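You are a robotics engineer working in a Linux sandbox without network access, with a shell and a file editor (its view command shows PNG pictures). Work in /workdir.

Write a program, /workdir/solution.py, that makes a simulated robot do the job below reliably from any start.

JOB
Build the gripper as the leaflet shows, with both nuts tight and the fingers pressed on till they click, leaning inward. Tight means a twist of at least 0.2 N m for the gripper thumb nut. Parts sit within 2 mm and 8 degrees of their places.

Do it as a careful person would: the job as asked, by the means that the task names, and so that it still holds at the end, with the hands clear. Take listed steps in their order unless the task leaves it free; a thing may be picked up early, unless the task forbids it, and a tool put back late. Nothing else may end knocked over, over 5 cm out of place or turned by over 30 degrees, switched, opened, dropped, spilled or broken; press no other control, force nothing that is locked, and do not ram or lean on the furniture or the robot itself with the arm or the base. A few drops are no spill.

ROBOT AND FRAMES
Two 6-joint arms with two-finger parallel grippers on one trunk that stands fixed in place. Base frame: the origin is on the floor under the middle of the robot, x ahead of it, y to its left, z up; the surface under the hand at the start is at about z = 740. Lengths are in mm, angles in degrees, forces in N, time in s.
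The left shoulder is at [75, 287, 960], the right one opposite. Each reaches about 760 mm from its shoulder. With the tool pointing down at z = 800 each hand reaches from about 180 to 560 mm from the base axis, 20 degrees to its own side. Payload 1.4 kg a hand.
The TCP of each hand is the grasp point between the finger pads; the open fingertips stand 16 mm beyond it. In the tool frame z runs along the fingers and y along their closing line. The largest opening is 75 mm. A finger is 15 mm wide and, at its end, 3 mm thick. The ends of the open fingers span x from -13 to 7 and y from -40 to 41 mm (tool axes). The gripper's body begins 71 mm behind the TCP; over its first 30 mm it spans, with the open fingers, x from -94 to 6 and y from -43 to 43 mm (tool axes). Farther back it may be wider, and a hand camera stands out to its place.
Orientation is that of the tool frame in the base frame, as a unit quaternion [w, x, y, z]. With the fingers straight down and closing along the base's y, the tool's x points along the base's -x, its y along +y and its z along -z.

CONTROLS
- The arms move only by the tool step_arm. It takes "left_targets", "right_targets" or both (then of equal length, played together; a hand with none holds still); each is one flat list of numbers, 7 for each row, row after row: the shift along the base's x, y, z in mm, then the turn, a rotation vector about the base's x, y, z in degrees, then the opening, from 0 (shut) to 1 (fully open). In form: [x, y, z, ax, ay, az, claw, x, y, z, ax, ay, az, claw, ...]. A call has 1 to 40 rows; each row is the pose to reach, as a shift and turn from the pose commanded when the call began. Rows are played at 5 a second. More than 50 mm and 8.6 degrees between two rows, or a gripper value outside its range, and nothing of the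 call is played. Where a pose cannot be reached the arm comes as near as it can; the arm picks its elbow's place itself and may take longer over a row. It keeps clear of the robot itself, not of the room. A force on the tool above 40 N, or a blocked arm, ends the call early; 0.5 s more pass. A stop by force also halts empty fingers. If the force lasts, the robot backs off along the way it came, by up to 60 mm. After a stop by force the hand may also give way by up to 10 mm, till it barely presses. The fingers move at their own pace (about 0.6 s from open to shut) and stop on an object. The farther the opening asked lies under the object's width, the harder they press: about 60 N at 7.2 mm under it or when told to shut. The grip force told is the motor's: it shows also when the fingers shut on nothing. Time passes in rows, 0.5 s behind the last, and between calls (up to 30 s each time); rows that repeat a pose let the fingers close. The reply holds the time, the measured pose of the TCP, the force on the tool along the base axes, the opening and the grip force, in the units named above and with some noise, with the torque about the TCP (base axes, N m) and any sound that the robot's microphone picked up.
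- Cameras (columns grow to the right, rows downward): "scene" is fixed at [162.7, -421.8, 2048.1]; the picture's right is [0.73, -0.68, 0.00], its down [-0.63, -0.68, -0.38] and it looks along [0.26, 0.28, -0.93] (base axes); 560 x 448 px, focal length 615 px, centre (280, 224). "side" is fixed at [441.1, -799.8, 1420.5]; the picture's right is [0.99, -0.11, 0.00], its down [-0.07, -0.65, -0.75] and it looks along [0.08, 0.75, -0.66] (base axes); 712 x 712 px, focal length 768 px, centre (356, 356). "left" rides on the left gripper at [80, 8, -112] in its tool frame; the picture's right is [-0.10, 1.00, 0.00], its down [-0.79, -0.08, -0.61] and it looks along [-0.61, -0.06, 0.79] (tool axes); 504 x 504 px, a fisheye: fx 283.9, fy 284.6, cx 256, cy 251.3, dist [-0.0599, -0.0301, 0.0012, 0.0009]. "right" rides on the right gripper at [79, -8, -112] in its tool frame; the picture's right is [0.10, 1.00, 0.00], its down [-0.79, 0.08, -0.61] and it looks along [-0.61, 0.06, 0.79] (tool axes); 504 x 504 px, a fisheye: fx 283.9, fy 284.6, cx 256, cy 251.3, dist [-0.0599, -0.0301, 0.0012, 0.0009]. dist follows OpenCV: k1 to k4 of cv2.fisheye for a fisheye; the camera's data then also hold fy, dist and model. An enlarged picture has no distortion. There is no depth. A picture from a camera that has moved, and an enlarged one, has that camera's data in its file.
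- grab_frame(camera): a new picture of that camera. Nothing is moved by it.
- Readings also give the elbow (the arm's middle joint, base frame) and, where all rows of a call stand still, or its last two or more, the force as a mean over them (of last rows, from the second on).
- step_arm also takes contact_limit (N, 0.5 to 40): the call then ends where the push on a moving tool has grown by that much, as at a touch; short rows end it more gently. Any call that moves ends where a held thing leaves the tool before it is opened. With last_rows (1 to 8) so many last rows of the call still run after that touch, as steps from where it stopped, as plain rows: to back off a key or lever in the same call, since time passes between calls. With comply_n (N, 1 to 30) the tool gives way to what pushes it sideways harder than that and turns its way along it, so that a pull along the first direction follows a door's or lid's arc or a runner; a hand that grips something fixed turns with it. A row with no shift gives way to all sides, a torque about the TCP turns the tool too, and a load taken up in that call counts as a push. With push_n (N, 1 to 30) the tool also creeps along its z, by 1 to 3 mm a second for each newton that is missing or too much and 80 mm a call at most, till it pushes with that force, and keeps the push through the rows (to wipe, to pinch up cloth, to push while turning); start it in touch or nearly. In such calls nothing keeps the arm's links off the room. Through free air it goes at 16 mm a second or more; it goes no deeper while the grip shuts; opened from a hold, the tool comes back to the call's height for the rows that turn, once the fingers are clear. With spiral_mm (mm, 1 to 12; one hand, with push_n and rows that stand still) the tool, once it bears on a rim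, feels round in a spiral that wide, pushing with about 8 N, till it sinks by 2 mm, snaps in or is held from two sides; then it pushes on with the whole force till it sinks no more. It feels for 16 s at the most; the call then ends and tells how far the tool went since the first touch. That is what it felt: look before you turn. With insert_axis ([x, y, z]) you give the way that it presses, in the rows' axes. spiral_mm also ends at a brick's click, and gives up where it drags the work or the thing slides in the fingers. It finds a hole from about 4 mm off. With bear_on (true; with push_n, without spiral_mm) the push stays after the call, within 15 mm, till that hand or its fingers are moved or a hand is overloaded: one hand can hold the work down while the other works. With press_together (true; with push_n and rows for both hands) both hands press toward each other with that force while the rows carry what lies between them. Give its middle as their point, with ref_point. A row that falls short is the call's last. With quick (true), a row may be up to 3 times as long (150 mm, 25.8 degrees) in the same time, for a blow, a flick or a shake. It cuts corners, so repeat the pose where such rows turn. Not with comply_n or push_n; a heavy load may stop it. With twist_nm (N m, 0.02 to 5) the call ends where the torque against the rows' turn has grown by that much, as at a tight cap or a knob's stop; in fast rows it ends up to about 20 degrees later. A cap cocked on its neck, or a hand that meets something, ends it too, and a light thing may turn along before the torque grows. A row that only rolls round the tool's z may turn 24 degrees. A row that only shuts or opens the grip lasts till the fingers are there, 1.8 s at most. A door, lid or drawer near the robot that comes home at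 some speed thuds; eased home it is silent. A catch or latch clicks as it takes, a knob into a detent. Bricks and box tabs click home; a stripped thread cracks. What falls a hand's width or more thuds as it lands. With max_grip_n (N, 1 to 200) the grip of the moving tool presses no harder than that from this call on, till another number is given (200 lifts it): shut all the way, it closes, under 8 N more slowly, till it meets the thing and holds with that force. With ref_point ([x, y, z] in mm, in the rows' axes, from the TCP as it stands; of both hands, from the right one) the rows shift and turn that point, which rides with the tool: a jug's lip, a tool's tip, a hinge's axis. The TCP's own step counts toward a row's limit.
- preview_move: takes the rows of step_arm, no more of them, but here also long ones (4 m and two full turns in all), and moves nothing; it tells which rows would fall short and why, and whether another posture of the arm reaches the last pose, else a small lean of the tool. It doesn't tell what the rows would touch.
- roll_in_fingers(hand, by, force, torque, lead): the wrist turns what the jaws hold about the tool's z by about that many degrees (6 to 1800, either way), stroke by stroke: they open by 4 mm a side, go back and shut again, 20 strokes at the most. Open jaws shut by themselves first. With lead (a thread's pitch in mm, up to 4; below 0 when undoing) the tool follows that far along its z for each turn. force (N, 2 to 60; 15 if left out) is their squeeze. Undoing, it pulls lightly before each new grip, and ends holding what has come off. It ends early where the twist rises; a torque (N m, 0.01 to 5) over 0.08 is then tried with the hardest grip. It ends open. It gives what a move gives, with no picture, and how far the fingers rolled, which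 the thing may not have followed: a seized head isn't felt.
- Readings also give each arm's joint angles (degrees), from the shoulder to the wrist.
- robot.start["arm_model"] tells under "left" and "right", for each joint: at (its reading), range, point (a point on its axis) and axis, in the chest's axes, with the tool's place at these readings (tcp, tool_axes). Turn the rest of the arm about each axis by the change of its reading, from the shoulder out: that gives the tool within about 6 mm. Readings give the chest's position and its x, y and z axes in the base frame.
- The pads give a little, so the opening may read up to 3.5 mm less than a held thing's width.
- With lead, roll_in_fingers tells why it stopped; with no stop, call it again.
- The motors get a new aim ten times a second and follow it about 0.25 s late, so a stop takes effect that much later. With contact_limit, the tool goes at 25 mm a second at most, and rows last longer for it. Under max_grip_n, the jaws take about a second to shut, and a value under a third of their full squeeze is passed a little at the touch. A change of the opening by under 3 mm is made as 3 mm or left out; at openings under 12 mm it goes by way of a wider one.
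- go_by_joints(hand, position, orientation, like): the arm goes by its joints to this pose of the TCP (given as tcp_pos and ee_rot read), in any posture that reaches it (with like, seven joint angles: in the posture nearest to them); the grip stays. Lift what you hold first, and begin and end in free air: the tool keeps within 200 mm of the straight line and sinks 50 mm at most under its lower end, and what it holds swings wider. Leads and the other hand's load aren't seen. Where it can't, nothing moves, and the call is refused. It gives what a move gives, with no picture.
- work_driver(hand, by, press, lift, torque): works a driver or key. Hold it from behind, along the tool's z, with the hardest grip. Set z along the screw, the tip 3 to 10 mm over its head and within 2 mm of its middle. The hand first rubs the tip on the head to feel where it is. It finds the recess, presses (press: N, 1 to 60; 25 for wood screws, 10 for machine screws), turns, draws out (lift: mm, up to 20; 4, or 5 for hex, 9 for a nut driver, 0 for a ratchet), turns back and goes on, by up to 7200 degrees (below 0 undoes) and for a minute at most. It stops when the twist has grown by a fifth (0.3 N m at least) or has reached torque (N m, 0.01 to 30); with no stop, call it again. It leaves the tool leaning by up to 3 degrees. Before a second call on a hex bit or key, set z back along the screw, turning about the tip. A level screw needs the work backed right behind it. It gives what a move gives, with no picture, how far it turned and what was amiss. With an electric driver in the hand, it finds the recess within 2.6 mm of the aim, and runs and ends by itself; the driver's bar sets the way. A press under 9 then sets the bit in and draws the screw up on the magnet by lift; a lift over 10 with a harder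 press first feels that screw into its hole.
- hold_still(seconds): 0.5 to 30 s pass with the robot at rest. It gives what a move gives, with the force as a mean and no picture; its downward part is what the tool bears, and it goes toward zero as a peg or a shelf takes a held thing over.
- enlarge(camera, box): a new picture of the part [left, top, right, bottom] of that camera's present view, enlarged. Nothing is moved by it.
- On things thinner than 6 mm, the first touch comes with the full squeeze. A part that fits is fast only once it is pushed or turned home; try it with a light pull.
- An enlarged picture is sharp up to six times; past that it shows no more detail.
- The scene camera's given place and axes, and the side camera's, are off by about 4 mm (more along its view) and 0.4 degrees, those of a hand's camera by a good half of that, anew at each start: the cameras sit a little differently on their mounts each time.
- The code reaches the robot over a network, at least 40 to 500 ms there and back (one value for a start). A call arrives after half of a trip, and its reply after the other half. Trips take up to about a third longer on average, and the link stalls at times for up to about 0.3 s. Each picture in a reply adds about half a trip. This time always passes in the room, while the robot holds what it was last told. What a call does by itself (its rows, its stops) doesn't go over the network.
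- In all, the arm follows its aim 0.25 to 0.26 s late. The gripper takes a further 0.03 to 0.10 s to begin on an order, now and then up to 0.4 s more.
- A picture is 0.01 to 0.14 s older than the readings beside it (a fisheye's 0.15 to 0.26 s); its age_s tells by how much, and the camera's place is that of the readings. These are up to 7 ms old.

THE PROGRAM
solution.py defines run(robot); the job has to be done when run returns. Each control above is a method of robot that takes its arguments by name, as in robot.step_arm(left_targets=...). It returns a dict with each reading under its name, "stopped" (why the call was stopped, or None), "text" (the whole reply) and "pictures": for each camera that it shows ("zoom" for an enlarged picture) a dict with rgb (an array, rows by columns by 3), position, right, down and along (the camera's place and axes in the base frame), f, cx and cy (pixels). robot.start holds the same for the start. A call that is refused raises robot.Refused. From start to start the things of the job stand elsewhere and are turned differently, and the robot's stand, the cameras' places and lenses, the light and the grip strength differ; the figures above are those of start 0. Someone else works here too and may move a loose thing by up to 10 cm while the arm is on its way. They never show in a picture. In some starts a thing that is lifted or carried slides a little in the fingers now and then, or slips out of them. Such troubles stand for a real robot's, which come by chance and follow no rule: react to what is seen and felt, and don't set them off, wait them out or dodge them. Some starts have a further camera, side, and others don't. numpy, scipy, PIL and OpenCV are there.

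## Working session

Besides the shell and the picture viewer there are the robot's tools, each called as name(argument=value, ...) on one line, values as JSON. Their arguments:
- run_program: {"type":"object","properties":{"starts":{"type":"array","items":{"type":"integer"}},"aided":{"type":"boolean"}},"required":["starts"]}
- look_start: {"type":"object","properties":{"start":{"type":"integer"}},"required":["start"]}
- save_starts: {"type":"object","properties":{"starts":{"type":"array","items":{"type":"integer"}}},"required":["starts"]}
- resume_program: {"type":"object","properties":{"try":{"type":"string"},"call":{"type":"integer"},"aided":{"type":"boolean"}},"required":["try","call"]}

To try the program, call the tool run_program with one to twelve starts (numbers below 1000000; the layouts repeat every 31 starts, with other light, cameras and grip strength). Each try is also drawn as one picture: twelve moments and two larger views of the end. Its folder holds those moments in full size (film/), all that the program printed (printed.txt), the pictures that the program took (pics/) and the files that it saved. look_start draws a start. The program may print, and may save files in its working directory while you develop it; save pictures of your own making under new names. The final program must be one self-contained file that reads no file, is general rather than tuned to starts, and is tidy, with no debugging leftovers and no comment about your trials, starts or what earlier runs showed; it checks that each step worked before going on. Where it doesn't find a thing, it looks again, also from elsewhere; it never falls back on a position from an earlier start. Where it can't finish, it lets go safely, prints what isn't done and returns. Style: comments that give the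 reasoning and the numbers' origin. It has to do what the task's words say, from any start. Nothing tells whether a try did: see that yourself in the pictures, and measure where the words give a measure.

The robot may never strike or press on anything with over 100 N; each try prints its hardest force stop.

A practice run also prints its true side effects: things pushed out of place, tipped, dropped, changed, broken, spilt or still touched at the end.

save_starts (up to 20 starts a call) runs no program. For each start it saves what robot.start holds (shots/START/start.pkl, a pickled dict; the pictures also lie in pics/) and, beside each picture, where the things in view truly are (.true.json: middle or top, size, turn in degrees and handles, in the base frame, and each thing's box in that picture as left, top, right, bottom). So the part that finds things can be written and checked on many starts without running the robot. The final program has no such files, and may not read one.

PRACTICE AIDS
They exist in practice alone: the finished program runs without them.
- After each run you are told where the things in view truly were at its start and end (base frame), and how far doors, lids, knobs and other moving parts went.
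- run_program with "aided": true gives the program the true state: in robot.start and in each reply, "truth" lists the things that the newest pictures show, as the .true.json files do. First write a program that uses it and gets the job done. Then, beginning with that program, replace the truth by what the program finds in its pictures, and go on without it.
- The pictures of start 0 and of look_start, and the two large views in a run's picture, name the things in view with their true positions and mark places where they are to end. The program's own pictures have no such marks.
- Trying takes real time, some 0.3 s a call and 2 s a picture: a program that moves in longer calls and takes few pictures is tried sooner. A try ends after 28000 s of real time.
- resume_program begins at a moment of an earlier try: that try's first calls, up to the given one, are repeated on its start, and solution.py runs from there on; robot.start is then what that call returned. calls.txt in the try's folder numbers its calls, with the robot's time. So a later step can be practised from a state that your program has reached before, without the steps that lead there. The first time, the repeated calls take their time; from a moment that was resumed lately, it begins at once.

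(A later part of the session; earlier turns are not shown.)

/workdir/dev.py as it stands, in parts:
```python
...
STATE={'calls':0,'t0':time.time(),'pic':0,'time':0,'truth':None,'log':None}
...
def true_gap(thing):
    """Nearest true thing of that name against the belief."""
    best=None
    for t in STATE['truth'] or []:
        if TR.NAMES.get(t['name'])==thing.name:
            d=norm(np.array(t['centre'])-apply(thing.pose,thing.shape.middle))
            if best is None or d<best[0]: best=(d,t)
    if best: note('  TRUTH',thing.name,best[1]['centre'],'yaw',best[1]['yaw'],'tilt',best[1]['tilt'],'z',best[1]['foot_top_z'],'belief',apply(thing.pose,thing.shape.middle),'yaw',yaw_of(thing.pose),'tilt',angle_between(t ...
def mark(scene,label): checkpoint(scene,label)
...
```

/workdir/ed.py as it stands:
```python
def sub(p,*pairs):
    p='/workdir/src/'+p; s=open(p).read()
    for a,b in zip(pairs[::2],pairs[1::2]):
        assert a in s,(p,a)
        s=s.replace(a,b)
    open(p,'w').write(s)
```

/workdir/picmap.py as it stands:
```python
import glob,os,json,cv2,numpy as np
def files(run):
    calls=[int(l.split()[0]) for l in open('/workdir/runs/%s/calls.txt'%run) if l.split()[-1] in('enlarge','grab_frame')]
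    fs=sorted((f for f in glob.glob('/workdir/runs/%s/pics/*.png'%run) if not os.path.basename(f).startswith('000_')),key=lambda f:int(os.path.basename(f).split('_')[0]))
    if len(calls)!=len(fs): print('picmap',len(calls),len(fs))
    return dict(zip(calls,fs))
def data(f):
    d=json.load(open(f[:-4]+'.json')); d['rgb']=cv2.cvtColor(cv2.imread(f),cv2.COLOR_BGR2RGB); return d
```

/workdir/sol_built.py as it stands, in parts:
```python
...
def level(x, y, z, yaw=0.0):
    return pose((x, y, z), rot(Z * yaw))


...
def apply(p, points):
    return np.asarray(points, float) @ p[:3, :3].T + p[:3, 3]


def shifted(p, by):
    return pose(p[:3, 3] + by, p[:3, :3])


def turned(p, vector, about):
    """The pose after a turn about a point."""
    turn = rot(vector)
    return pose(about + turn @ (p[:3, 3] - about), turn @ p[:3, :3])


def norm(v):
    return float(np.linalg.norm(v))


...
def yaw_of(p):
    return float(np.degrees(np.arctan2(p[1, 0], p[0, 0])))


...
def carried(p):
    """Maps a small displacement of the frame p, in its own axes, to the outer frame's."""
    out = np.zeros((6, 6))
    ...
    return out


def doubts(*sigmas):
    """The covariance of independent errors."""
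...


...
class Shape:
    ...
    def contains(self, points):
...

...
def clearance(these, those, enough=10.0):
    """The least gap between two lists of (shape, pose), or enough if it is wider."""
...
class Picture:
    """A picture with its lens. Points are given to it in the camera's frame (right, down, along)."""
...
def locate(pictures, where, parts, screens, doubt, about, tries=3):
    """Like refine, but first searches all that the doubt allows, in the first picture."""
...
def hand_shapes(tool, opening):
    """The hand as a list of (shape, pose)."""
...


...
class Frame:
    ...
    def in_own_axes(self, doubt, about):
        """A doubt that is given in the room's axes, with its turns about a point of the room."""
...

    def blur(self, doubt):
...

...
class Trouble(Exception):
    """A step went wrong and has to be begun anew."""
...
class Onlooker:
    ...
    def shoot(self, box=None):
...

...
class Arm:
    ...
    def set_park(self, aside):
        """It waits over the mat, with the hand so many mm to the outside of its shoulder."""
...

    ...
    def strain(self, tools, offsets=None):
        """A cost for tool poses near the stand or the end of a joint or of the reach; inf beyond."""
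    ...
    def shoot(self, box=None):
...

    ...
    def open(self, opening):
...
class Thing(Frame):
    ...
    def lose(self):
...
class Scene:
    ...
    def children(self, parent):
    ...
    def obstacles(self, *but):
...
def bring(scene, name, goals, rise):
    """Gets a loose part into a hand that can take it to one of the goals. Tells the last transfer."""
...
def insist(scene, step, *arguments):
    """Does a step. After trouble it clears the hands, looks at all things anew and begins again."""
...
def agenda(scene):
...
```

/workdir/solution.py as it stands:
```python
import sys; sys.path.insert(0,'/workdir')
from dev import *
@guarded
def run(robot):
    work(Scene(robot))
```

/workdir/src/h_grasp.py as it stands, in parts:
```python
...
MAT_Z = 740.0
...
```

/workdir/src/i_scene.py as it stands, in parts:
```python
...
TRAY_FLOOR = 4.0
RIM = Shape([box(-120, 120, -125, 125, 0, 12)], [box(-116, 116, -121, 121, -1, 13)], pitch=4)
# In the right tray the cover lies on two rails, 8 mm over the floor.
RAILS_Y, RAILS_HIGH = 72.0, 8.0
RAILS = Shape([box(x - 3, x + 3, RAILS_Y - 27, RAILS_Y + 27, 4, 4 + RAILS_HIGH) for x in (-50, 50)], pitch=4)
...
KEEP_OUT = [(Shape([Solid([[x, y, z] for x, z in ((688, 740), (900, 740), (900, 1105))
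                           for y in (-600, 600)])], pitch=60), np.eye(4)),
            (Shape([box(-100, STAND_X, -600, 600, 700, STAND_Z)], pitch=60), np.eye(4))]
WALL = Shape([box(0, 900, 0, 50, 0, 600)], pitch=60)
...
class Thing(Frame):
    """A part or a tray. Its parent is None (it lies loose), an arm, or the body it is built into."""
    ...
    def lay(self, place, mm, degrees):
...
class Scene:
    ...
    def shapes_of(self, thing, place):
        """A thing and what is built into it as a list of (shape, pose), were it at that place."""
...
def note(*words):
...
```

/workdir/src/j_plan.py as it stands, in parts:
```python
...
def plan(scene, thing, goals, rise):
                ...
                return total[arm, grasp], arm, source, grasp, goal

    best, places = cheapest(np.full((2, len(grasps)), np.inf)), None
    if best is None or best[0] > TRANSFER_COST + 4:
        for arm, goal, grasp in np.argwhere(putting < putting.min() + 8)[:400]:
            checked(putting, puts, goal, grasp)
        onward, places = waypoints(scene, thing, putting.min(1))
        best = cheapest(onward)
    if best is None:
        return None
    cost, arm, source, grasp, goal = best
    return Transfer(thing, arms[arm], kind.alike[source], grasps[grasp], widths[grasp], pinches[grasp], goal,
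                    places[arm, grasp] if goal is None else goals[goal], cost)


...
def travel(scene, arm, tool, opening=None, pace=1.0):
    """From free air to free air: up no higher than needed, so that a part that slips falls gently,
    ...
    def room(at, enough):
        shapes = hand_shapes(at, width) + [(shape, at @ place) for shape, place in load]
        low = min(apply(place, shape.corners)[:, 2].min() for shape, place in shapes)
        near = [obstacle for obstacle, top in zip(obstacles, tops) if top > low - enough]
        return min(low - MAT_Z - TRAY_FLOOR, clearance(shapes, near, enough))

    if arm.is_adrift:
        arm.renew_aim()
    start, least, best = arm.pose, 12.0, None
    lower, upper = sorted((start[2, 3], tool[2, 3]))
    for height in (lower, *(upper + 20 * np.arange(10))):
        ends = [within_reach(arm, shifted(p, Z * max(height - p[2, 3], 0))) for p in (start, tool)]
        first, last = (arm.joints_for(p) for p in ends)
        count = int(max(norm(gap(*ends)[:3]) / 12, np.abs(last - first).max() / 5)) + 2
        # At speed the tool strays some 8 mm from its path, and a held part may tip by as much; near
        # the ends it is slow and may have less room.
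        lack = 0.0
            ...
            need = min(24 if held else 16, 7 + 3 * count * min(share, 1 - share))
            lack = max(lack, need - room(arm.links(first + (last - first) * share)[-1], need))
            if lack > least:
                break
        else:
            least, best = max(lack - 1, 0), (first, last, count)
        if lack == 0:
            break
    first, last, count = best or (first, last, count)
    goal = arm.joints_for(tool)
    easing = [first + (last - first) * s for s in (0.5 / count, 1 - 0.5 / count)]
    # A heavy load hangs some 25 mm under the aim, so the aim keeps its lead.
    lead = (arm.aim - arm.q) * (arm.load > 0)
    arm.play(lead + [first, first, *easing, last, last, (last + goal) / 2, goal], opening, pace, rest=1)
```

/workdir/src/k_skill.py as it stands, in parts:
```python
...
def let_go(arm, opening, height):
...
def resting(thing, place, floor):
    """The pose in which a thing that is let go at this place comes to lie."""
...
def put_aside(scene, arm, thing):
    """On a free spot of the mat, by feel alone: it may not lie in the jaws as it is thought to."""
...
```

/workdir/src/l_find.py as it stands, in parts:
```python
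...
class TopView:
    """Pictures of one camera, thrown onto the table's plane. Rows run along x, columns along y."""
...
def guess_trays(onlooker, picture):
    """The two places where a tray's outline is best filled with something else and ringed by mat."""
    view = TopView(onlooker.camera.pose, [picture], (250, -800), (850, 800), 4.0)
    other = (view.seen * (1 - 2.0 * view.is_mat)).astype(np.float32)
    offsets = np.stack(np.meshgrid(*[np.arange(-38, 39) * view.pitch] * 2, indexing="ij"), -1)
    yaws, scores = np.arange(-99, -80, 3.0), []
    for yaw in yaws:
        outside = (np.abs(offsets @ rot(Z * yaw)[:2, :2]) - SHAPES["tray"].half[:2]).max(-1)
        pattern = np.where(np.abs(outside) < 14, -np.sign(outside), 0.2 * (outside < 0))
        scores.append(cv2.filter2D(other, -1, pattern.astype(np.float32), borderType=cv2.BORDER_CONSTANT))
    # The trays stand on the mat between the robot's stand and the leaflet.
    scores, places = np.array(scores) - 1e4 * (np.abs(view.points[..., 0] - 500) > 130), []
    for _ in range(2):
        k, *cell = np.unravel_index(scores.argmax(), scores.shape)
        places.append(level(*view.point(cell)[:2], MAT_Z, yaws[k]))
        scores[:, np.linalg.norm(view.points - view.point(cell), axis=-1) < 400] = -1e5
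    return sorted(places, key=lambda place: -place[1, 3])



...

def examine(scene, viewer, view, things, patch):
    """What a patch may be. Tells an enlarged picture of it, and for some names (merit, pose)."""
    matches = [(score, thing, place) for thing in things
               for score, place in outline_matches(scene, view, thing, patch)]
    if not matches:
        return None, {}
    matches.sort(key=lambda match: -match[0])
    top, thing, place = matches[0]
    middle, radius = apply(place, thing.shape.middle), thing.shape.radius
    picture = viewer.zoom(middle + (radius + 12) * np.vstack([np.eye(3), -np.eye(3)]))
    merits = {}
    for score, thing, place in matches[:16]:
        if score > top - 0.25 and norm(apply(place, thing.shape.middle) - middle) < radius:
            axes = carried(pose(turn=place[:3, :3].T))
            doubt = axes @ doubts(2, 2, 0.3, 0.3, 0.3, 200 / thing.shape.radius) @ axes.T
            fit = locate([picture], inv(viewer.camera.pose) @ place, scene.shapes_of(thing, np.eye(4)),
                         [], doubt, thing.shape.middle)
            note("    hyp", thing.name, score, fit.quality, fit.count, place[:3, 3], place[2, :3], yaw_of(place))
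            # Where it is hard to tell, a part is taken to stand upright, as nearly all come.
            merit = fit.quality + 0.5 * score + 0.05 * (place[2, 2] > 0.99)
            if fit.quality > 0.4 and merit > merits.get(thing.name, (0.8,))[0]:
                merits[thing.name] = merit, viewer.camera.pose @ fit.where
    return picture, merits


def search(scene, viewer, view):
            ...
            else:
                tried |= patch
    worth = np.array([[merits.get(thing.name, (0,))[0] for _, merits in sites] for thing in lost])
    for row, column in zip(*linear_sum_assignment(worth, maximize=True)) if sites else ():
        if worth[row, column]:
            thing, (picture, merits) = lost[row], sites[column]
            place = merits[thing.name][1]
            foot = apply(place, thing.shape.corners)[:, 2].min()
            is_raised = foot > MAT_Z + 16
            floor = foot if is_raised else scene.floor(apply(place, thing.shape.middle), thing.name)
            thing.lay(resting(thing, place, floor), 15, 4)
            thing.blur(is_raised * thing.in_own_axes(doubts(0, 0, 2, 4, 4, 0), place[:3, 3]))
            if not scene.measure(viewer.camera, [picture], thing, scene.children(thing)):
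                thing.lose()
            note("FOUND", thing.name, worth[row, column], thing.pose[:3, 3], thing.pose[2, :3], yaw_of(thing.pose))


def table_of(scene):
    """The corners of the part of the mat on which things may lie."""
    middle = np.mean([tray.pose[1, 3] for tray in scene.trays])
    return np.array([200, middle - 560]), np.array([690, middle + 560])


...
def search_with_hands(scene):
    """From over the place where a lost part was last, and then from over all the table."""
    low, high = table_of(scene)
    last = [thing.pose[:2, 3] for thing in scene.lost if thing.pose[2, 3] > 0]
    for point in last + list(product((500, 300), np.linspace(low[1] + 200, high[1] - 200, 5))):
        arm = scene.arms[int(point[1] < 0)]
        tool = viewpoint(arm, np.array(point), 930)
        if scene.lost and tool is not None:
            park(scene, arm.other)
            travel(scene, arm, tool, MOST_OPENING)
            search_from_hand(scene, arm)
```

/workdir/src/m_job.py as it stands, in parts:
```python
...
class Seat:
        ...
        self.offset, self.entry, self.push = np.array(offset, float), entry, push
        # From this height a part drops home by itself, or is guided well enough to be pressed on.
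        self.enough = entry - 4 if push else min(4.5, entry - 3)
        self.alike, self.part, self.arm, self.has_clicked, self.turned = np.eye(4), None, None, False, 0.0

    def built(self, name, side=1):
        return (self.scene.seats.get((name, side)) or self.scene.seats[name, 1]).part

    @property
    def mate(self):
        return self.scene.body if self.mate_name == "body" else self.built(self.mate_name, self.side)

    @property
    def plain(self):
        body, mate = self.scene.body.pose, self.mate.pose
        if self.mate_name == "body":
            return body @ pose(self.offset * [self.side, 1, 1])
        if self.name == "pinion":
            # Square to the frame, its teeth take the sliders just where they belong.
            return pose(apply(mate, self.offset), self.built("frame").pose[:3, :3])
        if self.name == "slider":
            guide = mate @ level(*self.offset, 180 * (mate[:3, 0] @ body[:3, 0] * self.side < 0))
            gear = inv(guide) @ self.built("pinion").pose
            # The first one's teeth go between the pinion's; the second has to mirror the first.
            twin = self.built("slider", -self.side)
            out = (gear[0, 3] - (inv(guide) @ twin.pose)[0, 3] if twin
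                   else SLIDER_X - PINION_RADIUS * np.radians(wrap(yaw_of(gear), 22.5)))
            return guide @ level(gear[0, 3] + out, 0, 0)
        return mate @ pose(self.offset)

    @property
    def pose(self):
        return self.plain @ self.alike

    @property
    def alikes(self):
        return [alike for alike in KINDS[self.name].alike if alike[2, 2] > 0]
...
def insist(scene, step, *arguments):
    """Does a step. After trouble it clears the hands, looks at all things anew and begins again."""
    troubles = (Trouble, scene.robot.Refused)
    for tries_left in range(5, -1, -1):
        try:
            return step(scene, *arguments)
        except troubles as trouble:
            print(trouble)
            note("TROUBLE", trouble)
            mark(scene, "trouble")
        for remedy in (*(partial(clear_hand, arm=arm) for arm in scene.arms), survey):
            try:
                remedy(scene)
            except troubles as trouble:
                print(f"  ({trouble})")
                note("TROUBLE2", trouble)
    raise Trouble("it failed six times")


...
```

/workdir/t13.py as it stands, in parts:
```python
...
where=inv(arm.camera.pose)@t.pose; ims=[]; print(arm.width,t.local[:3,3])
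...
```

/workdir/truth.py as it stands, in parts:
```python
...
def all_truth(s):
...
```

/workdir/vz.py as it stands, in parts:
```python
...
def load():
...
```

```bash
cd /workdir; grep -n "floor(" src/*.py; grep -n "table_of\|viewpoint\|guess_trays\|\.fixtures" src/*.py; cat src/a_geom.py | sed -n 1,104p; ls shots | head -40 | tr '\n' ' '
```

```text
src/i_scene.py:88:    def floor(self, point, name=None):
src/j_plan.py:139:    floor = scene.floor(apply(thing.pose, thing.shape.middle))
src/l_find.py:120:    return far + way * (scene.floor(far + 8 * way, name) - far[2])
src/l_find.py:143:            corner, size = np.floor(spread.min(0)).astype(int) - 5, np.ptp(spread, axis=0).astype(int) + 12
src/l_find.py:224:            floor = foot if is_raised else scene.floor(apply(place, thing.shape.middle), thing.name)
src/i_scene.py:68:        self.trays, self.fixtures = [Thing(self.belief, "tray") for _ in range(2)], list(KEEP_OUT)
src/i_scene.py:100:                + [(RIM, tray.pose) for tray in self.trays] + [(RAILS, self.trays[1].pose)] + self.fixtures)
src/l_find.py:86:def guess_trays(onlooker, picture):
src/l_find.py:232:def table_of(scene):
src/l_find.py:239:    view = TopView(arm.camera.pose, [arm.shoot()], *table_of(scene), 1.0, farthest=520)
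src/l_find.py:243:def viewpoint(arm, point, height, unlike=None):
src/l_find.py:256:            for tray, place in zip(scene.trays, guess_trays(onlooker, onlooker.shoot())):
src/l_find.py:273:    low, high = table_of(scene)
src/l_find.py:282:    low, high = table_of(scene)
src/l_find.py:286:        tool = viewpoint(arm, np.array(point), 930)
src/m_job.py:94:    places = guess_trays(first, first.shoot())
src/m_job.py:97:    scene.fixtures = KEEP_OUT + [(WALL, level(0, middle + 585, MAT_Z))]
src/m_job.py:183:        tool = viewpoint(arm, seat.pose[:3, 3], top_of_body(scene) + JAW_END + 22, unlike)
from functools import partial
from itertools import product, takewhile

import cv2
import numpy as np
from scipy.linalg import block_diag
from scipy.optimize import linear_sum_assignment
from scipy.spatial import ConvexHull
from scipy.spatial.transform import Rotation

# ---------------------------------------------------------------------------------------------
# Rigid poses: 4 x 4 matrices in mm. Angles are in degrees wherever they are written down.
# ---------------------------------------------------------------------------------------------
X, Y, Z = np.eye(3)


def rot(vector):
    """The turn about a vector by its length in degrees."""
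    return cv2.Rodrigues(np.radians(np.asarray(vector, float)))[0]


def rotvec(matrix):
    return np.degrees(Rotation.from_matrix(matrix[:3, :3]).as_rotvec())


def pose(place=(0, 0, 0), turn=None):
    out = np.eye(4)
    out[:3, 3] = place
    if turn is not None:
        out[:3, :3] = turn
    return out


def level(x, y, z, yaw=0.0):
    return pose((x, y, z), rot(Z * yaw))


def inv(p):
    return pose(-p[:3, :3].T @ p[:3, 3], p[:3, :3].T)


def apply(p, points):
    return np.asarray(points, float) @ p[:3, :3].T + p[:3, 3]


def shifted(p, by):
    return pose(p[:3, 3] + by, p[:3, :3])


def turned(p, vector, about):
    """The pose after a turn about a point."""
    turn = rot(vector)
    return pose(about + turn @ (p[:3, 3] - about), turn @ p[:3, :3])


def norm(v):
    return float(np.linalg.norm(v))


def unit(v):
    return v / np.maximum(np.linalg.norm(v, axis=-1, keepdims=True), 1e-12)


def wrap(angle, period=360.0):
    return (angle + period / 2) % period - period / 2


def yaw_of(p):
    return float(np.degrees(np.arctan2(p[1, 0], p[0, 0])))


def angle_between(a, b):
    return float(np.degrees(np.arccos(np.clip(unit(a) @ unit(b), -1, 1))))


def gap(a, b):
    """From pose a to pose b: the shift (mm) and the turn (degrees), in the outer frame's axes."""
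    return np.r_[b[:3, 3] - a[:3, 3], rotvec(b[:3, :3] @ a[:3, :3].T)]


def moved(p, by):
    """The reverse of gap."""
    return pose(p[:3, 3] + by[:3], rot(by[3:]) @ p[:3, :3])


def displaced(by, about=np.zeros(3)):
    """The motion that turns by by[3:] about a point and then shifts by by[:3]."""
    turn = rot(by[3:])
    return pose(by[:3] + about - turn @ about, turn)


def carried(p):
    """Maps a small displacement of the frame p, in its own axes, to the outer frame's."""
    out = np.zeros((6, 6))
    out[:3, :3] = out[3:, 3:] = p[:3, :3]
    out[:3, 3:] = np.radians(np.cross(p[:3, 3], p[:3, :3].T)).T
    return out


def doubts(*sigmas):
    """The covariance of independent errors."""
    return np.diag(np.square(np.array(sigmas, float)))


0 1 10 11 12 13 14 15 16 17 18 19 2 20 21 22 23 24 25 26 27 28 29 3 30 4 5 6 7 8 9 
```

```bash
cd /workdir; python - <<'E'
from ed import sub
sub('i_scene.py','''        self.trays, self.fixtures = [Thing(self.belief, "tray") for _ in range(2)], list(KEEP_OUT)
''','''        self.trays = [Thing(self.belief, "tray") for _ in range(2)]
        self.middle = None      # the y halfway between the trays, as they stand at first
''','''    def floor(self, point, name=None):
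        """The height of what a loose thing lies on there."""
        if name == "cover" and norm(apply(inv(self.trays[1].pose), point)[:2] - [0, RAILS_Y]) < 30:
            return MAT_Z + TRAY_FLOOR + RAILS_HIGH
        for tray in self.trays:
            if np.all(np.abs(apply(inv(tray.pose), point)[:2]) < tray.shape.half[:2]):
                return MAT_Z + TRAY_FLOOR
        return MAT_Z
''','''    @property
    def fixtures(self):
        """A wall stands 600 mm to the left of the trays' middle."""
        return KEEP_OUT + [(WALL, level(0, self.middle + 585, MAT_Z))]

    def floor(self, point, name=None):
        """The height of what a loose thing lies on there."""
        if name == "cover" and norm(apply(inv(self.trays[1].pose), point)[:2] - [0, RAILS_Y]) < 30:
            return MAT_Z + TRAY_FLOOR + RAILS_HIGH
        return min(self.relief(point[None])[0], MAT_Z + TRAY_FLOOR)

    def relief(self, points):
        """The height of the mat, or of a tray's floor, rim or rails, under each point."""
        flat, heights = points * [1, 1, 0], np.full(len(points), MAT_Z)
        for tray in self.trays:
            local = apply(inv(level(*tray.pose[:2, 3], -TRAY_FLOOR - 1, yaw_of(tray.pose))), flat)
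            in_tray = np.all(np.abs(local[:, :2]) < tray.shape.half[:2], 1)
            is_ridge = RIM.contains(local) | RAILS.contains(local) & (tray is self.trays[1])
            heights += np.where(is_ridge, TRAY_FLOOR + RAILS_HIGH, TRAY_FLOOR * in_tray)
        return heights
''','''# In the right tray the cover lies on two rails, 8 mm over the floor.''','''# In the right tray the cover lies on two rails, 8 mm over the floor and as high as the rim.''')
sub('m_job.py','''    places = guess_trays(first, first.shoot())
    middle = np.mean([place[1, 3] for place in places])
    # A wall stands 600 mm to the left of the trays' middle, and a forearm needs 150 mm.
    scene.fixtures = KEEP_OUT + [(WALL, level(0, middle + 585, MAT_Z))]
    for arm in scene.arms:
        arm.set_park(np.clip(arm.side * middle + 450 - abs(arm.chain.shoulder[1]), 40, 175))
''','''    scene.middle = np.mean([place[1, 3] for place in guess_trays(first)])
    for arm in scene.arms:
        # A forearm needs 150 mm from the wall.
        arm.set_park(np.clip(arm.side * scene.middle + 450 - abs(arm.chain.shoulder[1]), 40, 175))
''')
sub('l_find.py','''def guess_trays(onlooker, picture):
    """The two places where a tray's outline is best filled with something else and ringed by mat."""
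    view = TopView(onlooker.camera.pose, [picture], (250, -800), (850, 800), 4.0)
''','''def guess_trays(onlooker, middle=None):
    """The two places where a tray's outline is best filled with something else and ringed by mat.
    At first they stand square; later one may have been pushed to anywhere near their middle."""
    view = TopView(onlooker.camera.pose, [onlooker.shoot()], (200, -800), (850, 800), 4.0)
''','''    yaws, scores = np.arange(-99, -80, 3.0), []
''','''    most_yaw, aside = (9, 0) if middle is None else (45, view.points[..., 1] - middle)
    yaws, scores = np.arange(-most_yaw, most_yaw + 1, 3.0) - 90, []
''','''    scores, places = np.array(scores) - 1e4 * (np.abs(view.points[..., 0] - 500) > 130), []
''','''    is_barred = (np.abs(view.points[..., 0] - 500) > 130) | (np.abs(aside) > 380)
    scores, places = np.array(scores) - 1e4 * is_barred, []
''','''axis=-1) < 400] = -1e5
    return sorted(places, key=lambda place: -place[1, 3])

''','''axis=-1) < 240] = -1e5
    return sorted(places, key=lambda place: -place[1, 3])
''','''guess_trays(onlooker, onlooker.shoot())):''','''guess_trays(onlooker, scene.middle)):''',
'''    middle = np.mean([tray.pose[1, 3] for tray in scene.trays])
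    return np.array([200, middle - 560]), np.array([690, middle + 560])''','''    return np.array([200, scene.middle - 560]), np.array([690, scene.middle + 560])''',
'''    last = [thing.pose[:2, 3] for thing in scene.lost if thing.pose[2, 3] > 0]
    for point in last + list(product((500, 300), np.linspace(low[1] + 200, high[1] - 200, 5))):
''','''    low, high = low + [100, 200], high - [190, 200]
    last = [np.clip(thing.pose[:2, 3], low, high) for thing in scene.lost if thing.pose[2, 3] > 0]
    for point in last + list(product((high[0], low[0]), np.linspace(low[1], high[1], 5))):
''','''def examine(scene''','''def propped(scene, thing, place):
    """How a thing lies there if that is partly over a rim or a rail: it tips about this for as
    long as its weight sinks."""
    def laid(turn):
        tipped = turned(place, turn, apply(place, thing.kind.weight_at))
        points = apply(tipped, thing.shape.skin)
        return shifted(tipped, Z * (scene.relief(points) - points[:, 2]).max())

    def height(at):
        return apply(at, thing.kind.weight_at)[2]

    tray = min(scene.trays, key=lambda tray: norm((tray.pose - place)[:3, 3]))
    ends = []
    for axis in (X, -X, Y, -Y):
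        steps = [laid(tray.pose[:3, :3] @ axis * angle) for angle in range(0, 42, 2)]
        ends.append(next((a for a, b in zip(steps, steps[1:]) if height(b) > height(a)), steps[-1]))
    return min(ends, key=height)


def is_tipped(thing, place):
    return norm(gap(resting(thing, place, MAT_Z), place)[3:]) > 3


def examine(scene''','''    merits = {}
    for score, thing, place in matches[:16]:
        if score > top - 0.25 and norm(apply(place, thing.shape.middle) - middle) < radius:
            axes = carried(pose(turn=place[:3, :3].T))
            doubt = axes @ doubts(2, 2, 0.3, 0.3, 0.3, 200 / thing.shape.radius) @ axes.T
            fit = locate([picture], inv(viewer.camera.pose) @ place, scene.shapes_of(thing, np.eye(4)),
                         [], doubt, thing.shape.middle)
            note("    hyp", thing.name, score, fit.quality, fit.count, place[:3, 3], place[2, :3], yaw_of(place))
            # Where it is hard to tell, a part is taken to stand upright, as nearly all come.
            merit = fit.quality + 0.5 * score + 0.05 * (place[2, 2] > 0.99)
            if fit.quality > 0.4 and merit > merits.get(thing.name, (0.8,))[0]:
                merits[thing.name] = merit, viewer.camera.pose @ fit.where
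    return picture, merits
''','''    matches = [(score, thing, place, 0.3) for score, thing, place in matches[:16]
               if score > top - 0.25 and norm(apply(place, thing.shape.middle) - middle) < radius]
    for score, thing, place, _ in list(matches):
        leaning, ray = propped(scene, thing, place), view.eye - middle
        if is_tipped(thing, leaning):
            raised = (apply(leaning, thing.shape.middle) - apply(place, thing.shape.middle))[2]
            matches.append((score - 0.05, thing, shifted(leaning, ray * [1, 1, 0] * raised / ray[2]), 4))
    merits = {}
    for score, thing, place, tilt in matches:
        axes = carried(pose(turn=place[:3, :3].T))
        doubt = axes @ doubts(2, 2, 0.3, tilt, tilt, 200 / thing.shape.radius) @ axes.T
        fit = locate([picture], inv(viewer.camera.pose) @ place, scene.shapes_of(thing, np.eye(4)),
                     [], doubt, thing.shape.middle)
        note("    hyp", thing.name, score, fit.quality, fit.count, place[:3, 3], place[2, :3], yaw_of(place))
        # Where it is hard to tell, a part is taken to stand upright, as nearly all come.
        merit = fit.quality + 0.5 * score + 0.05 * (place[2, 2] > 0.99)
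        if fit.quality > 0.4 and merit > merits.get(thing.name, (0.8,))[0]:
            merits[thing.name] = merit, viewer.camera.pose @ fit.where
    return picture, merits
''','''            is_raised = foot > MAT_Z + 16
            floor = foot if is_raised else scene.floor(apply(place, thing.shape.middle), thing.name)
            thing.lay(resting(thing, place, floor), 15, 4)
            thing.blur(is_raised * thing.in_own_axes(doubts(0, 0, 2, 4, 4, 0), place[:3, 3]))
''','''            is_raised, leans = foot > MAT_Z + 16, is_tipped(thing, place)
            floor = foot if is_raised else scene.floor(apply(place, thing.shape.middle), thing.name)
            thing.lay(place if leans else resting(thing, place, floor), 15, 4)
            thing.blur((is_raised or leans) * thing.in_own_axes(doubts(0, 0, 2, 4, 4, 0), place[:3, 3]))
''')
sub('j_plan.py','''    start, least, best = arm.pose, 12.0, None''','''    start, least, best = arm.pose, 15.0, None''',
'''    first, last, count = best or (first, last, count)
''','''    if best is None:
        raise Trouble(f"there is no free way for the {arm.hand} hand")
    note("TIGHTWAY", least) if least > 5 else None
    first, last, count = best
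''')
E
grep -n "def note" src/*.py; cat build.py; cat t13.py | head -60
```

```text
src/i_scene.py:175:def note(*words):
src/k_skill.py:324:def note(*words):
"""Joins src/ into one self-contained file, without the development hooks."""
import glob, re, sys, ast
HEAD = open('/workdir/src/header.txt').read()
parts = []
for f in sorted(glob.glob('/workdir/src/[a-z]_*.py')):
    s = open(f).read()
    s = re.sub(r'^from [a-z]_\w+ import \*\n', '', s)
    s = re.sub(r'\n\ndef (note|mark)\(.*\):\n    pass\n?', '', s)
    s = re.sub(r'^ +(note|mark)\(.*\)\n', '', s, flags=re.M)
    parts.append(s.strip('\n'))
text = HEAD + '\n\n\n'.join(parts) + '\n\n\ndef run(robot):\n    work(Scene(robot))\n'
text = re.sub(r'\n{4,}', '\n\n\n', text)
text = text.replace('def work(scene, first=0):', 'def work(scene):').replace('list(enumerate(steps))[first:]', 'enumerate(steps)')
ast.parse(text)
assert not re.search(r'\b(note|mark)\(', text)
open(sys.argv[1], 'w').write(text)
print(len(text.splitlines()), 'lines; longest', max(map(len, text.splitlines())))
import sys,picmap
from dev import *
from mont import montage
def tipv(ribs,seam=True):
    return Shape([box(-6.55,6.55,-10.5,10.5,0,26,1.6,1.6)]+[box(-6.8,6.8,-8.3,8.3,3.5,23.4,1.15,1.15)]*ribs,[box(-3.3,3.3,-7.3,7.3,0,22)],[box(-6.55,6.55,-10.5,10.5,22.8,22.81,1.6)]*seam,pitch=1.5)
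run,ck=sys.argv[1],int(sys.argv[2]); calls=[int(c) for c in sys.argv[3:]]
sc=restore(None,run,ck); arm=[a for a in sc.arms if sc.children(a)][0]; t=sc.children(arm)[0]; m=picmap.files(run)
where=inv(arm.camera.pose)@t.pose; ims=[]; print(arm.width,t.local[:3,3])
for name,shape,extra in (('old',tipv(1),0),('open',tipv(1),3),('norib',tipv(0),3),('plain',tipv(0,0),3)):
    screens=[(s,inv(arm.camera.pose)@p) for s,p in hand_shapes(arm.pose,arm.width+extra)[:-1]]
    for c in calls:
        pic=Picture(picmap.data(m[c]))
        D=t.in_own_axes(in_axes(arm.pose,doubts(2,0.1,2,0.4,4,0.4)),arm.pose[:3,3])+doubts(.12,.12,.12,.3,.3,.3)
        f=locate([pic],where,[(shape,np.eye(4))],screens,D,np.zeros(3))
        loc=inv(arm.pose)@arm.camera.pose@f.where
        print(name,c,'q %.2f n %d'%(f.quality,f.count),gap(t.local,loc))
        if c==calls[1]:
            im=cv2.cvtColor(pic.rgb,cv2.COLOR_RGB2BGR); im=cv2.resize(im,None,fx=2,fy=2,interpolation=cv2.INTER_CUBIC); e=Edges(pic,f.where,[(shape,np.eye(4))],screens); px,_=e.project(f.where)
            for p in px: cv2.circle(im,tuple(int(v*2+0.5) for v in p),2,(0,255,0),-1)
            c0=(px.mean(0)*2).astype(int); r=int(np.ptp(px,axis=0).max()*1.5); im=cv2.getRectSubPix(im,(2*r,2*r),tuple(map(float,c0))); im=cv2.resize(im,(500,500)); cv2.putText(im,name,(5,25),0,0.9,(0,255,255),2); ims.append(im)
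montage(ims,4,'pics/m.png',0.8)
```

```bash
cd /workdir; python - <<'E'
from ed import sub
sub('j_plan.py','''    note("TIGHTWAY", least) if least > 5 else None
''','''    note("way", least)
''')
E
cat > t_trays.py <<'E'
from dev import *
import picmap, pickle
class O: pass
def onl(d):
    o=O(); p=Picture(d); o.shoot=lambda:p; o.camera=O(); o.camera.pose=p.told; return o
for s in range(31):
    st=pickle.load(open('shots/%d/start.pkl'%s,'rb'))
    tr=sorted([t for t in TR.all_truth(s) if 'tray' in t['name']],key=lambda t:-t['centre'][1])
    out=[]
    for cam in ('scene','side'):
        if cam in st['pictures']:
            o=onl(st['pictures'][cam]); a=guess_trays(o); mid=np.mean([p[1,3] for p in a]); b=guess_trays(o,mid)
            out.append((cam,round(mid),[round(norm(p[:2,3]-t['centre'][:2])) for p,t in zip(a,tr)],[(round(norm(p[:2,3]-t['centre'][:2])),round(yaw_of(p))) for p,t in zip(b,tr)]))
    print(s,len(tr),out)
f=picmap.files('035_start1014')
for c in (1277,1279):
    print(c,f[c],[(p[:2,3],yaw_of(p)) for p in guess_trays(onl(picmap.data(f[c])),0)])
E
python t_trays.py 2>&1 | cut -c1-200
```

```text
0 1 [('scene', -92, [11], [(11, -90)]), ('side', -84, [18], [(18, -90)])]
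1 1 [('scene', -94, [9], [(9, -90)]), ('side', -94, [7], [(7, -90)])]
2 1 [('scene', -46, [495], [(495, -90)]), ('side', -40, [507], [(507, -90)])]
3 1 [('scene', -90, [16], [(16, -90)]), ('side', -88, [10], [(10, -90)])]
4 1 [('scene', -12, [481], [(481, -90)]), ('side', -4, [485], [(485, -90)])]
5 1 [('scene', 4, [487], [(487, -90)]), ('side', -2, [479], [(479, -90)])]
6 1 [('scene', -108, [481], [(481, -90)]), ('side', -102, [485], [(485, -90)])]
7 1 [('scene', 52, [491], [(491, -90)]), ('side', 54, [495], [(495, -90)])]
8 1 [('scene', 8, [497], [(497, -90)]), ('side', 8, [501], [(501, -90)])]
9 1 [('scene', 4, [493], [(493, -90)]), ('side', 2, [493], [(493, -90)])]
10 1 [('scene', -8, [8], [(8, -90)]), ('side', 6, [7], [(7, -90)])]
11 1 [('scene', -6, [485], [(485, -90)]), ('side', 12, [505], [(505, -90)])]
12 1 [('scene', -52, [495], [(495, -90)]), ('side', -48, [499], [(499, -90)])]
13 1 [('scene', -52, [491], [(491, -90)]), ('side', -48, [495], [(495, -90)])]
14 1 [('scene', 2, [10], [(10, -90)]), ('side', 10, [20], [(20, -90)])]
15 1 [('scene', -14, [477], [(477, -90)]), ('side', 10, [505], [(505, -90)])]
16 1 [('scene', -52, [487], [(487, -90)]), ('side', -48, [495], [(495, -90)])]
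17 1 [('scene', 2, [493], [(493, -90)]), ('side', 2, [493], [(493, -90)])]
18 1 [('scene', 8, [7], [(7, -90)]), ('side', 16, [24], [(24, -90)])]
19 1 [('scene', 98, [10], [(10, -90)]), ('side', 102, [10], [(10, -90)])]
20 1 [('scene', 6, [497], [(497, -90)]), ('side', 8, [501], [(501, -90)])]
21 1 [('scene', -8, [9], [(9, -90)]), ('side', 2, [6], [(6, -90)])]
22 1 [('scene', -50, [2], [(2, -90)]), ('side', -38, [26], [(26, -90)])]
23 1 [('scene', -4, [486], [(486, -90)]), ('side', 4, [498], [(498, -90)])]
24 1 [('scene', 6, [12], [(12, -90)]), ('side', 28, [40], [(40, -90)])]
25 1 [('scene', -104, [2], [(2, -90)]), ('side', -98, [4], [(4, -90)])]
26 1 [('scene', -104, [8], [(8, -90)]), ('side', -94, [10], [(10, -90)])]
27 1 [('scene', 12, [11], [(11, -90)]), ('side', 12, [16], [(16, -90)])]
28 1 [('scene', -50, [495], [(495, -90)]), ('side', -54, [483], [(483, -90)])]
29 1 [('scene', -96, [7], [(7, -90)]), ('side', -92, [11], [(11, -90)])]
30 1 [('scene', 46, [7], [(7, -90)]), ('side', 44, [7], [(7, -90)])]
1277 /workdir/runs/035_start1014/pics/1341_scene.png [(array([552., 208.]), -90.0), (array([ 468., -148.]), -59.99999999999999)]
1279 /workdir/runs/035_start1014/pics/1343_side.png [(array([548., 200.]), -90.0), (array([ 460., -152.]), -63.0)]
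```

```bash
cd /workdir; cat > sol_drop.py <<'E'
import sys; sys.path.insert(0,'/workdir')
from dev import *
@guarded
def run(robot):
    STATE['cap']=1100
    rng=np.random.default_rng(int(abs(robot.start['left_tcp_pos'][0])*10+abs(robot.start['right_tcp_pos'][1])*1000))
    scene=Scene(robot); agenda(scene)
    insist(scene,get_ready)
    names=list(rng.permutation(['finger','tip','nut','spacer','slider','pinion','servo','frame','cover','finger','tip','finger']))
    goals=[level(320,0,830,yaw) for yaw in range(0,360,45)]
    for name in names[:5]:
        mine=[]
        def take_it(scene):
            search_with_hands(scene)
            others=[t for t in scene.children(None) if t.name==name and mine and t is not mine[0]]
            for t in others: t.name='x'+t.name; PAINTS[t.name]=PAINTS[name]
            try: tr=bring(scene,name,goals,10)
            finally:
                for t in others: t.name=name
            mine[:]=[tr.thing,tr.arm]
        for k in range(2):
            mark(scene,'cycle %s %d'%(name,k))
            try: insist(scene,take_it)
            except Trouble: note('GAVE UP',name); print('GAVE UP',name); break
            if k: print('recovered',name,STATE['calls'])
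            thing,arm=mine
            if k:
                put_aside(scene,arm,thing); arm.open(arm.held_width+12); lies=resting(thing,thing.pose,MAT_Z); thing.lay(lies,3,5); let_go(arm,arm.opening,60); break
            tray=scene.trays[arm.side<0]
            for _ in range(100):
                off=rng.uniform(-0.5,0.5)*thing.shape.radius
                p=apply(tray.pose,[rng.uniform(-90,90),-124+off,0]) if rng.random()<0.5 else apply(tray.pose,[arm.side*(119+off),rng.uniform(-110,30),0])
                place=level(*p[:2],MAT_Z+rng.uniform(35,65),rng.uniform(0,360))@pose(turn=rot(Z*0))
                tool=place@inv(thing.local)
                if np.isfinite(arm.strain(tool)) and arm.strain(tool)<3 and clearance(hand_shapes(tool,60)+[(thing.shape,place)],scene.obstacles(thing),10)>8: break
            travel(scene,arm,tool,pace=0.8)
            note('DROP',name,thing.pose[:3,3]); arm.open(arm.held_width+14); thing.lose()
            for remedy in (*(partial(clear_hand,arm=a) for a in scene.arms),survey):
                try: remedy(scene)
                except Trouble as t: note('TROUBLE2',t)
            r=robot.grab_frame(camera='scene'); note('LOST',[t.name for t in scene.lost])
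            true_gap(thing)
            print('dropped',name,'lost' if thing.is_lost else 'found',thing.pose[2,:3].round(2),STATE['calls'])
E
cp sol_drop.py solution.py
```

```text
(no output)
```

run_program(starts=[1009,1010,1012,1013], aided=true)

```text
start 1009: the program ran to its end; ended at 1255 s after 1100 calls; force stops 0; side effects: none; picture: runs/036_start1009/film.png
truly, at the start (base frame, mm): gripper body middle [460.0, -10.0, 784.0], turned 132.0 degrees; servo motor middle [545.0, 180.0, 770.0], turned -90.0 degrees; guide frame middle [618.0, 245.0, 752.0], turned -90.0 degrees; brass pinion middle [541.0, 255.0, 749.0], turned -99.0 degrees; slotted cover middle [622.0, -245.0, 755.0], turned -90.0 degrees; brass spacer middle [545.0, 325.0, 750.0], turned -90.0 degrees; toothed slider middle [479.0, 266.0, 759.0], turned -90.0 degrees; rubber fingertip middle [489.0, -142.0, 757.0], turned -64.0 degrees; brass spacer middle [477.0, 325.0, 750.0], turned -90.0 degrees; toothed slider middle [454.0, 164.0, 759.0], turned -35.0 degrees; rubber fingertip middle [510.0, -285.0, 757.0], turned 81.0 degrees; gripper thumb nut middle [543.0, -338.0, 751.0], turned -123.0 degrees; gripper finger middle [526.0, -210.0, 754.0], turned 68.0 degrees; gripper thumb nut middle [564.0, -269.0, 751.0], turned 91.0 degrees; gripper finger middle [568.0, -178.0, 754.0], turned -40.0 degrees; gripper finger tray middle [550.0, -245.0, 746.0], turned -90.0 degrees
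truly, at the end (base frame, mm): gripper body middle [460.0, -10.0, 784.0], turned 132.0 degrees; servo motor middle [352.0, 180.0, 766.0], turned 146.0 degrees; guide frame middle [618.0, 245.0, 752.0], turned -90.0 degrees; brass pinion middle [541.0, 255.0, 749.0], turned -99.0 degrees; slotted cover middle [622.0, -245.0, 755.0], turned -90.0 degrees; brass spacer middle [545.0, 325.0, 750.0], turned -90.0 degrees; toothed slider middle [479.0, 266.0, 759.0], turned -90.0 degrees; rubber fingertip middle [489.0, -142.0, 757.0], turned -64.0 degrees; brass spacer middle [479.0, 164.0, 760.0], turned -154.0 degrees; toothed slider middle [455.0, 164.0, 759.0], turned -34.0 degrees; rubber fingertip middle [510.0, -285.0, 757.0], turned 81.0 degrees; gripper thumb nut middle [543.0, -338.0, 751.0], turned -123.0 degrees; gripper finger middle [479.0, -103.0, 771.0], turned 22.0 degrees; gripper thumb nut middle [564.0, -269.0, 751.0], turned 91.0 degrees; gripper finger middle [459.0, -78.0, 748.0], turned -59.0 degrees; gripper drive tray middle [550.0, 245.0, 746.0], turned -90.0 degrees
dropped servo found [-0.38 -0.05  0.92] 109
recovered servo 137
it slipped out of the fingers
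dropped finger found [-0.94 -0.   -0.35] 327
neither hand can take the finger
neither hand can take the finger
neither hand can take the finger
neither hand can take the finger
neither hand can take the finger
neither hand can take the finger
GAVE UP finger
dropped spacer found [ 0. -0.  1.] 554
neither hand can take the spacer
neither hand can take the spacer
neither hand can take the spacer
neither hand can take the spacer
neither hand can take the spacer
neither hand can take the spacer
GAVE UP spacer
the finger isn't where it was
dropped finger lost [ 0.01 -0.    1.  ] 921
no finger is seen
no finger is seen
no finger is seen
RuntimeError('call cap')
calls 1100 real 1390 cpu 271

start 1010: the program ran to its end; ended at 182 s after 116 calls; force stops 0; side effects: none; picture: runs/036_start1010/film.png
truly, at the start (base frame, mm): gripper body middle [510.0, 48.0, 784.0], turned -169.0 degrees; servo motor middle [545.0, 180.0, 770.0], turned -90.0 degrees; guide frame middle [618.0, 245.0, 752.0], turned -90.0 degrees; brass pinion middle [545.0, 243.0, 749.0], turned -90.0 degrees; slotted cover middle [622.0, -245.0, 755.0], turned -90.0 degrees; brass spacer middle [545.0, 325.0, 750.0], turned -90.0 degrees; toothed slider middle [479.0, 266.0, 759.0], turned -90.0 degrees; rubber fingertip middle [520.0, -271.0, 757.0], turned -87.0 degrees; brass spacer middle [477.0, 325.0, 750.0], turned -90.0 degrees; toothed slider middle [479.0, 178.0, 759.0], turned -90.0 degrees; rubber fingertip middle [488.0, -226.0, 757.0], turned 67.0 degrees; gripper thumb nut middle [545.0, -320.0, 751.0], turned -90.0 degrees; gripper finger middle [556.0, -167.0, 754.0], turned 110.0 degrees; gripper thumb nut middle [477.0, -320.0, 751.0], turned -90.0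 degrees; gripper finger middle [462.0, -153.0, 754.0], turned -48.0 degrees; gripper drive tray middle [550.0, 245.0, 746.0], turned -90.0 degrees
truly, at the end (base frame, mm): gripper body middle [510.0, 48.0, 784.0], turned -169.0 degrees; servo motor middle [545.0, 180.0, 770.0], turned -90.0 degrees; guide frame middle [618.0, 245.0, 752.0], turned -90.0 degrees; brass pinion middle [336.0, 201.0, 745.0], turned -159.0 degrees; slotted cover middle [622.0, -245.0, 755.0], turned -90.0 degrees; brass spacer middle [545.0, 325.0, 750.0], turned -90.0 degrees; toothed slider middle [479.0, 268.0, 759.0], turned -92.0 degrees; rubber fingertip middle [520.0, -271.0, 757.0], turned -87.0 degrees; brass spacer middle [477.0, 325.0, 750.0], turned -90.0 degrees; toothed slider middle [479.0, 178.0, 759.0], turned -90.0 degrees; rubber fingertip middle [488.0, -226.0, 757.0], turned 67.0 degrees; gripper thumb nut middle [545.0, -320.0, 751.0], turned -90.0 degrees; gripper finger middle [556.0, -167.0, 754.0], turned 110.0 degrees; gripper thumb nut middle [477.0, -320.0, 751.0], turned -90.0 degrees; gripper finger middle [462.0, -153.0, 754.0], turned -48.0 degrees; gripper drive tray middle [550.0, 245.0, 746.0], turned -90.0 degrees
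dropped pinion found [-0.3   0.06  0.95] 94
recovered pinion 115
Slipped('it slipped out of the fingers')
calls 116 real 162 cpu 32

start 1012: the program ran to its end; ended at 573 s after 464 calls; force stops 0; side effects: none; picture: runs/036_start1012/film.png
truly, at the start (base frame, mm): gripper body middle [543.0, 16.0, 784.0], turned -52.0 degrees; servo motor middle [532.0, 158.0, 770.0], turned 16.0 degrees; guide frame middle [618.0, 245.0, 752.0], turned -90.0 degrees; brass pinion middle [545.0, 243.0, 749.0], turned -90.0 degrees; slotted cover middle [622.0, -245.0, 755.0], turned -90.0 degrees; brass spacer middle [545.0, 325.0, 750.0], turned -90.0 degrees; toothed slider middle [479.0, 266.0, 759.0], turned -90.0 degrees; rubber fingertip middle [519.0, -215.0, 757.0], turned 165.0 degrees; brass spacer middle [477.0, 325.0, 750.0], turned -90.0 degrees; toothed slider middle [459.0, 188.0, 759.0], turned 9.0 degrees; rubber fingertip middle [521.0, -331.0, 757.0], turned -73.0 degrees; gripper thumb nut middle [562.0, -344.0, 751.0], turned -164.0 degrees; gripper finger middle [549.0, -286.0, 754.0], turned -122.0 degrees; gripper thumb nut middle [487.0, -278.0, 751.0], turned -14.0 degrees; gripper finger middle [467.0, -153.0, 754.0], turned -129.0 degrees; gripper finger tray middle [550.0, -245.0, 746.0], turned -90.0 degrees
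truly, at the end (base frame, mm): 
dropped tip found [ 1. -0.  0.] 115
recovered tip 185
dropped nut found [0.62 0.04 0.78] 260
recovered nut 288
dropped spacer found [0. 0. 1.] 369
recovered spacer 437
ValueError('matmul: Input operand 1 has a mismatch in its core dimension 0, with gufunc signature (n?,k),(k,m?)->(n?,m?) (size 4 is different from 1)')
calls 464 real 469 cpu 58

start 1013: the program ran to its end; ended at 728 s after 765 calls; force stops 0; side effects: none; picture: runs/036_start1013/film.png
truly, at the start (base frame, mm): gripper body middle [542.0, -22.0, 784.0], turned -5.0 degrees; servo motor middle [528.0, 154.0, 770.0], turned -110.0 degrees; guide frame middle [618.0, 245.0, 752.0], turned -90.0 degrees; brass pinion middle [545.0, 243.0, 749.0], turned -90.0 degrees; slotted cover middle [622.0, -245.0, 755.0], turned -90.0 degrees; brass spacer middle [545.0, 325.0, 750.0], turned -90.0 degrees; toothed slider middle [479.0, 266.0, 759.0], turned -90.0 degrees; rubber fingertip middle [552.0, -299.0, 757.0], turned 126.0 degrees; brass spacer middle [477.0, 325.0, 750.0], turned -90.0 degrees; toothed slider middle [479.0, 178.0, 759.0], turned -90.0 degrees; rubber fingertip middle [495.0, -195.0, 757.0], turned -162.0 degrees; gripper thumb nut middle [455.0, -192.0, 751.0], turned -152.0 degrees; gripper finger middle [545.0, -177.0, 772.0], turned -90.0 degrees; gripper thumb nut middle [489.0, -341.0, 751.0], turned -17.0 degrees; gripper finger middle [506.0, -151.0, 754.0], turned 89.0 degrees; gripper drive tray middle [550.0, 245.0, 746.0], turned -90.0 degrees
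truly, at the end (base frame, mm): gripper body middle [542.0, -22.0, 784.0], turned -5.0 degrees; servo motor middle [337.0, -193.0, 766.0], turned 77.0 degrees; guide frame middle [314.0, 278.0, 748.0], turned -97.0 degrees; brass pinion middle [545.0, 243.0, 749.0], turned -90.0 degrees; slotted cover middle [622.0, -245.0, 755.0], turned -90.0 degrees; brass spacer middle [545.0, 325.0, 750.0], turned -90.0 degrees; toothed slider middle [479.0, 266.0, 759.0], turned -90.0 degrees; rubber fingertip middle [552.0, -299.0, 757.0], turned 126.0 degrees; brass spacer middle [477.0, 325.0, 750.0], turned -90.0 degrees; toothed slider middle [479.0, 178.0, 759.0], turned -90.0 degrees; rubber fingertip middle [495.0, -195.0, 757.0], turned -162.0 degrees; gripper thumb nut middle [455.0, -192.0, 751.0], turned -152.0 degrees; gripper finger middle [306.0, -283.0, 768.0], turned -106.0 degrees; gripper thumb nut middle [489.0, -341.0, 751.0], turned -17.0 degrees; gripper finger middle [506.0, -151.0, 754.0], turned 90.0 degrees; gripper finger tray middle [550.0, -245.0, 746.0], turned -90.0 degrees
dropped servo found [-1.  0. -0.] 100
recovered servo 175
dropped frame found [ 0.05 -0.14 -0.99] 294
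neither hand can take the frame
it slipped out of the fingers
recovered frame 402
dropped finger found [-0.94  0.   -0.35] 494
the finger isn't where it was
neither hand can take the finger
neither hand can take the finger
the finger isn't where it was
recovered finger 742
ValueError('matmul: Input operand 1 has a mismatch in its core dimension 0, with gufunc signature (n?,k),(k,m?)->(n?,m?) (size 4 is different from 1)')
calls 765 real 685 cpu 100
```

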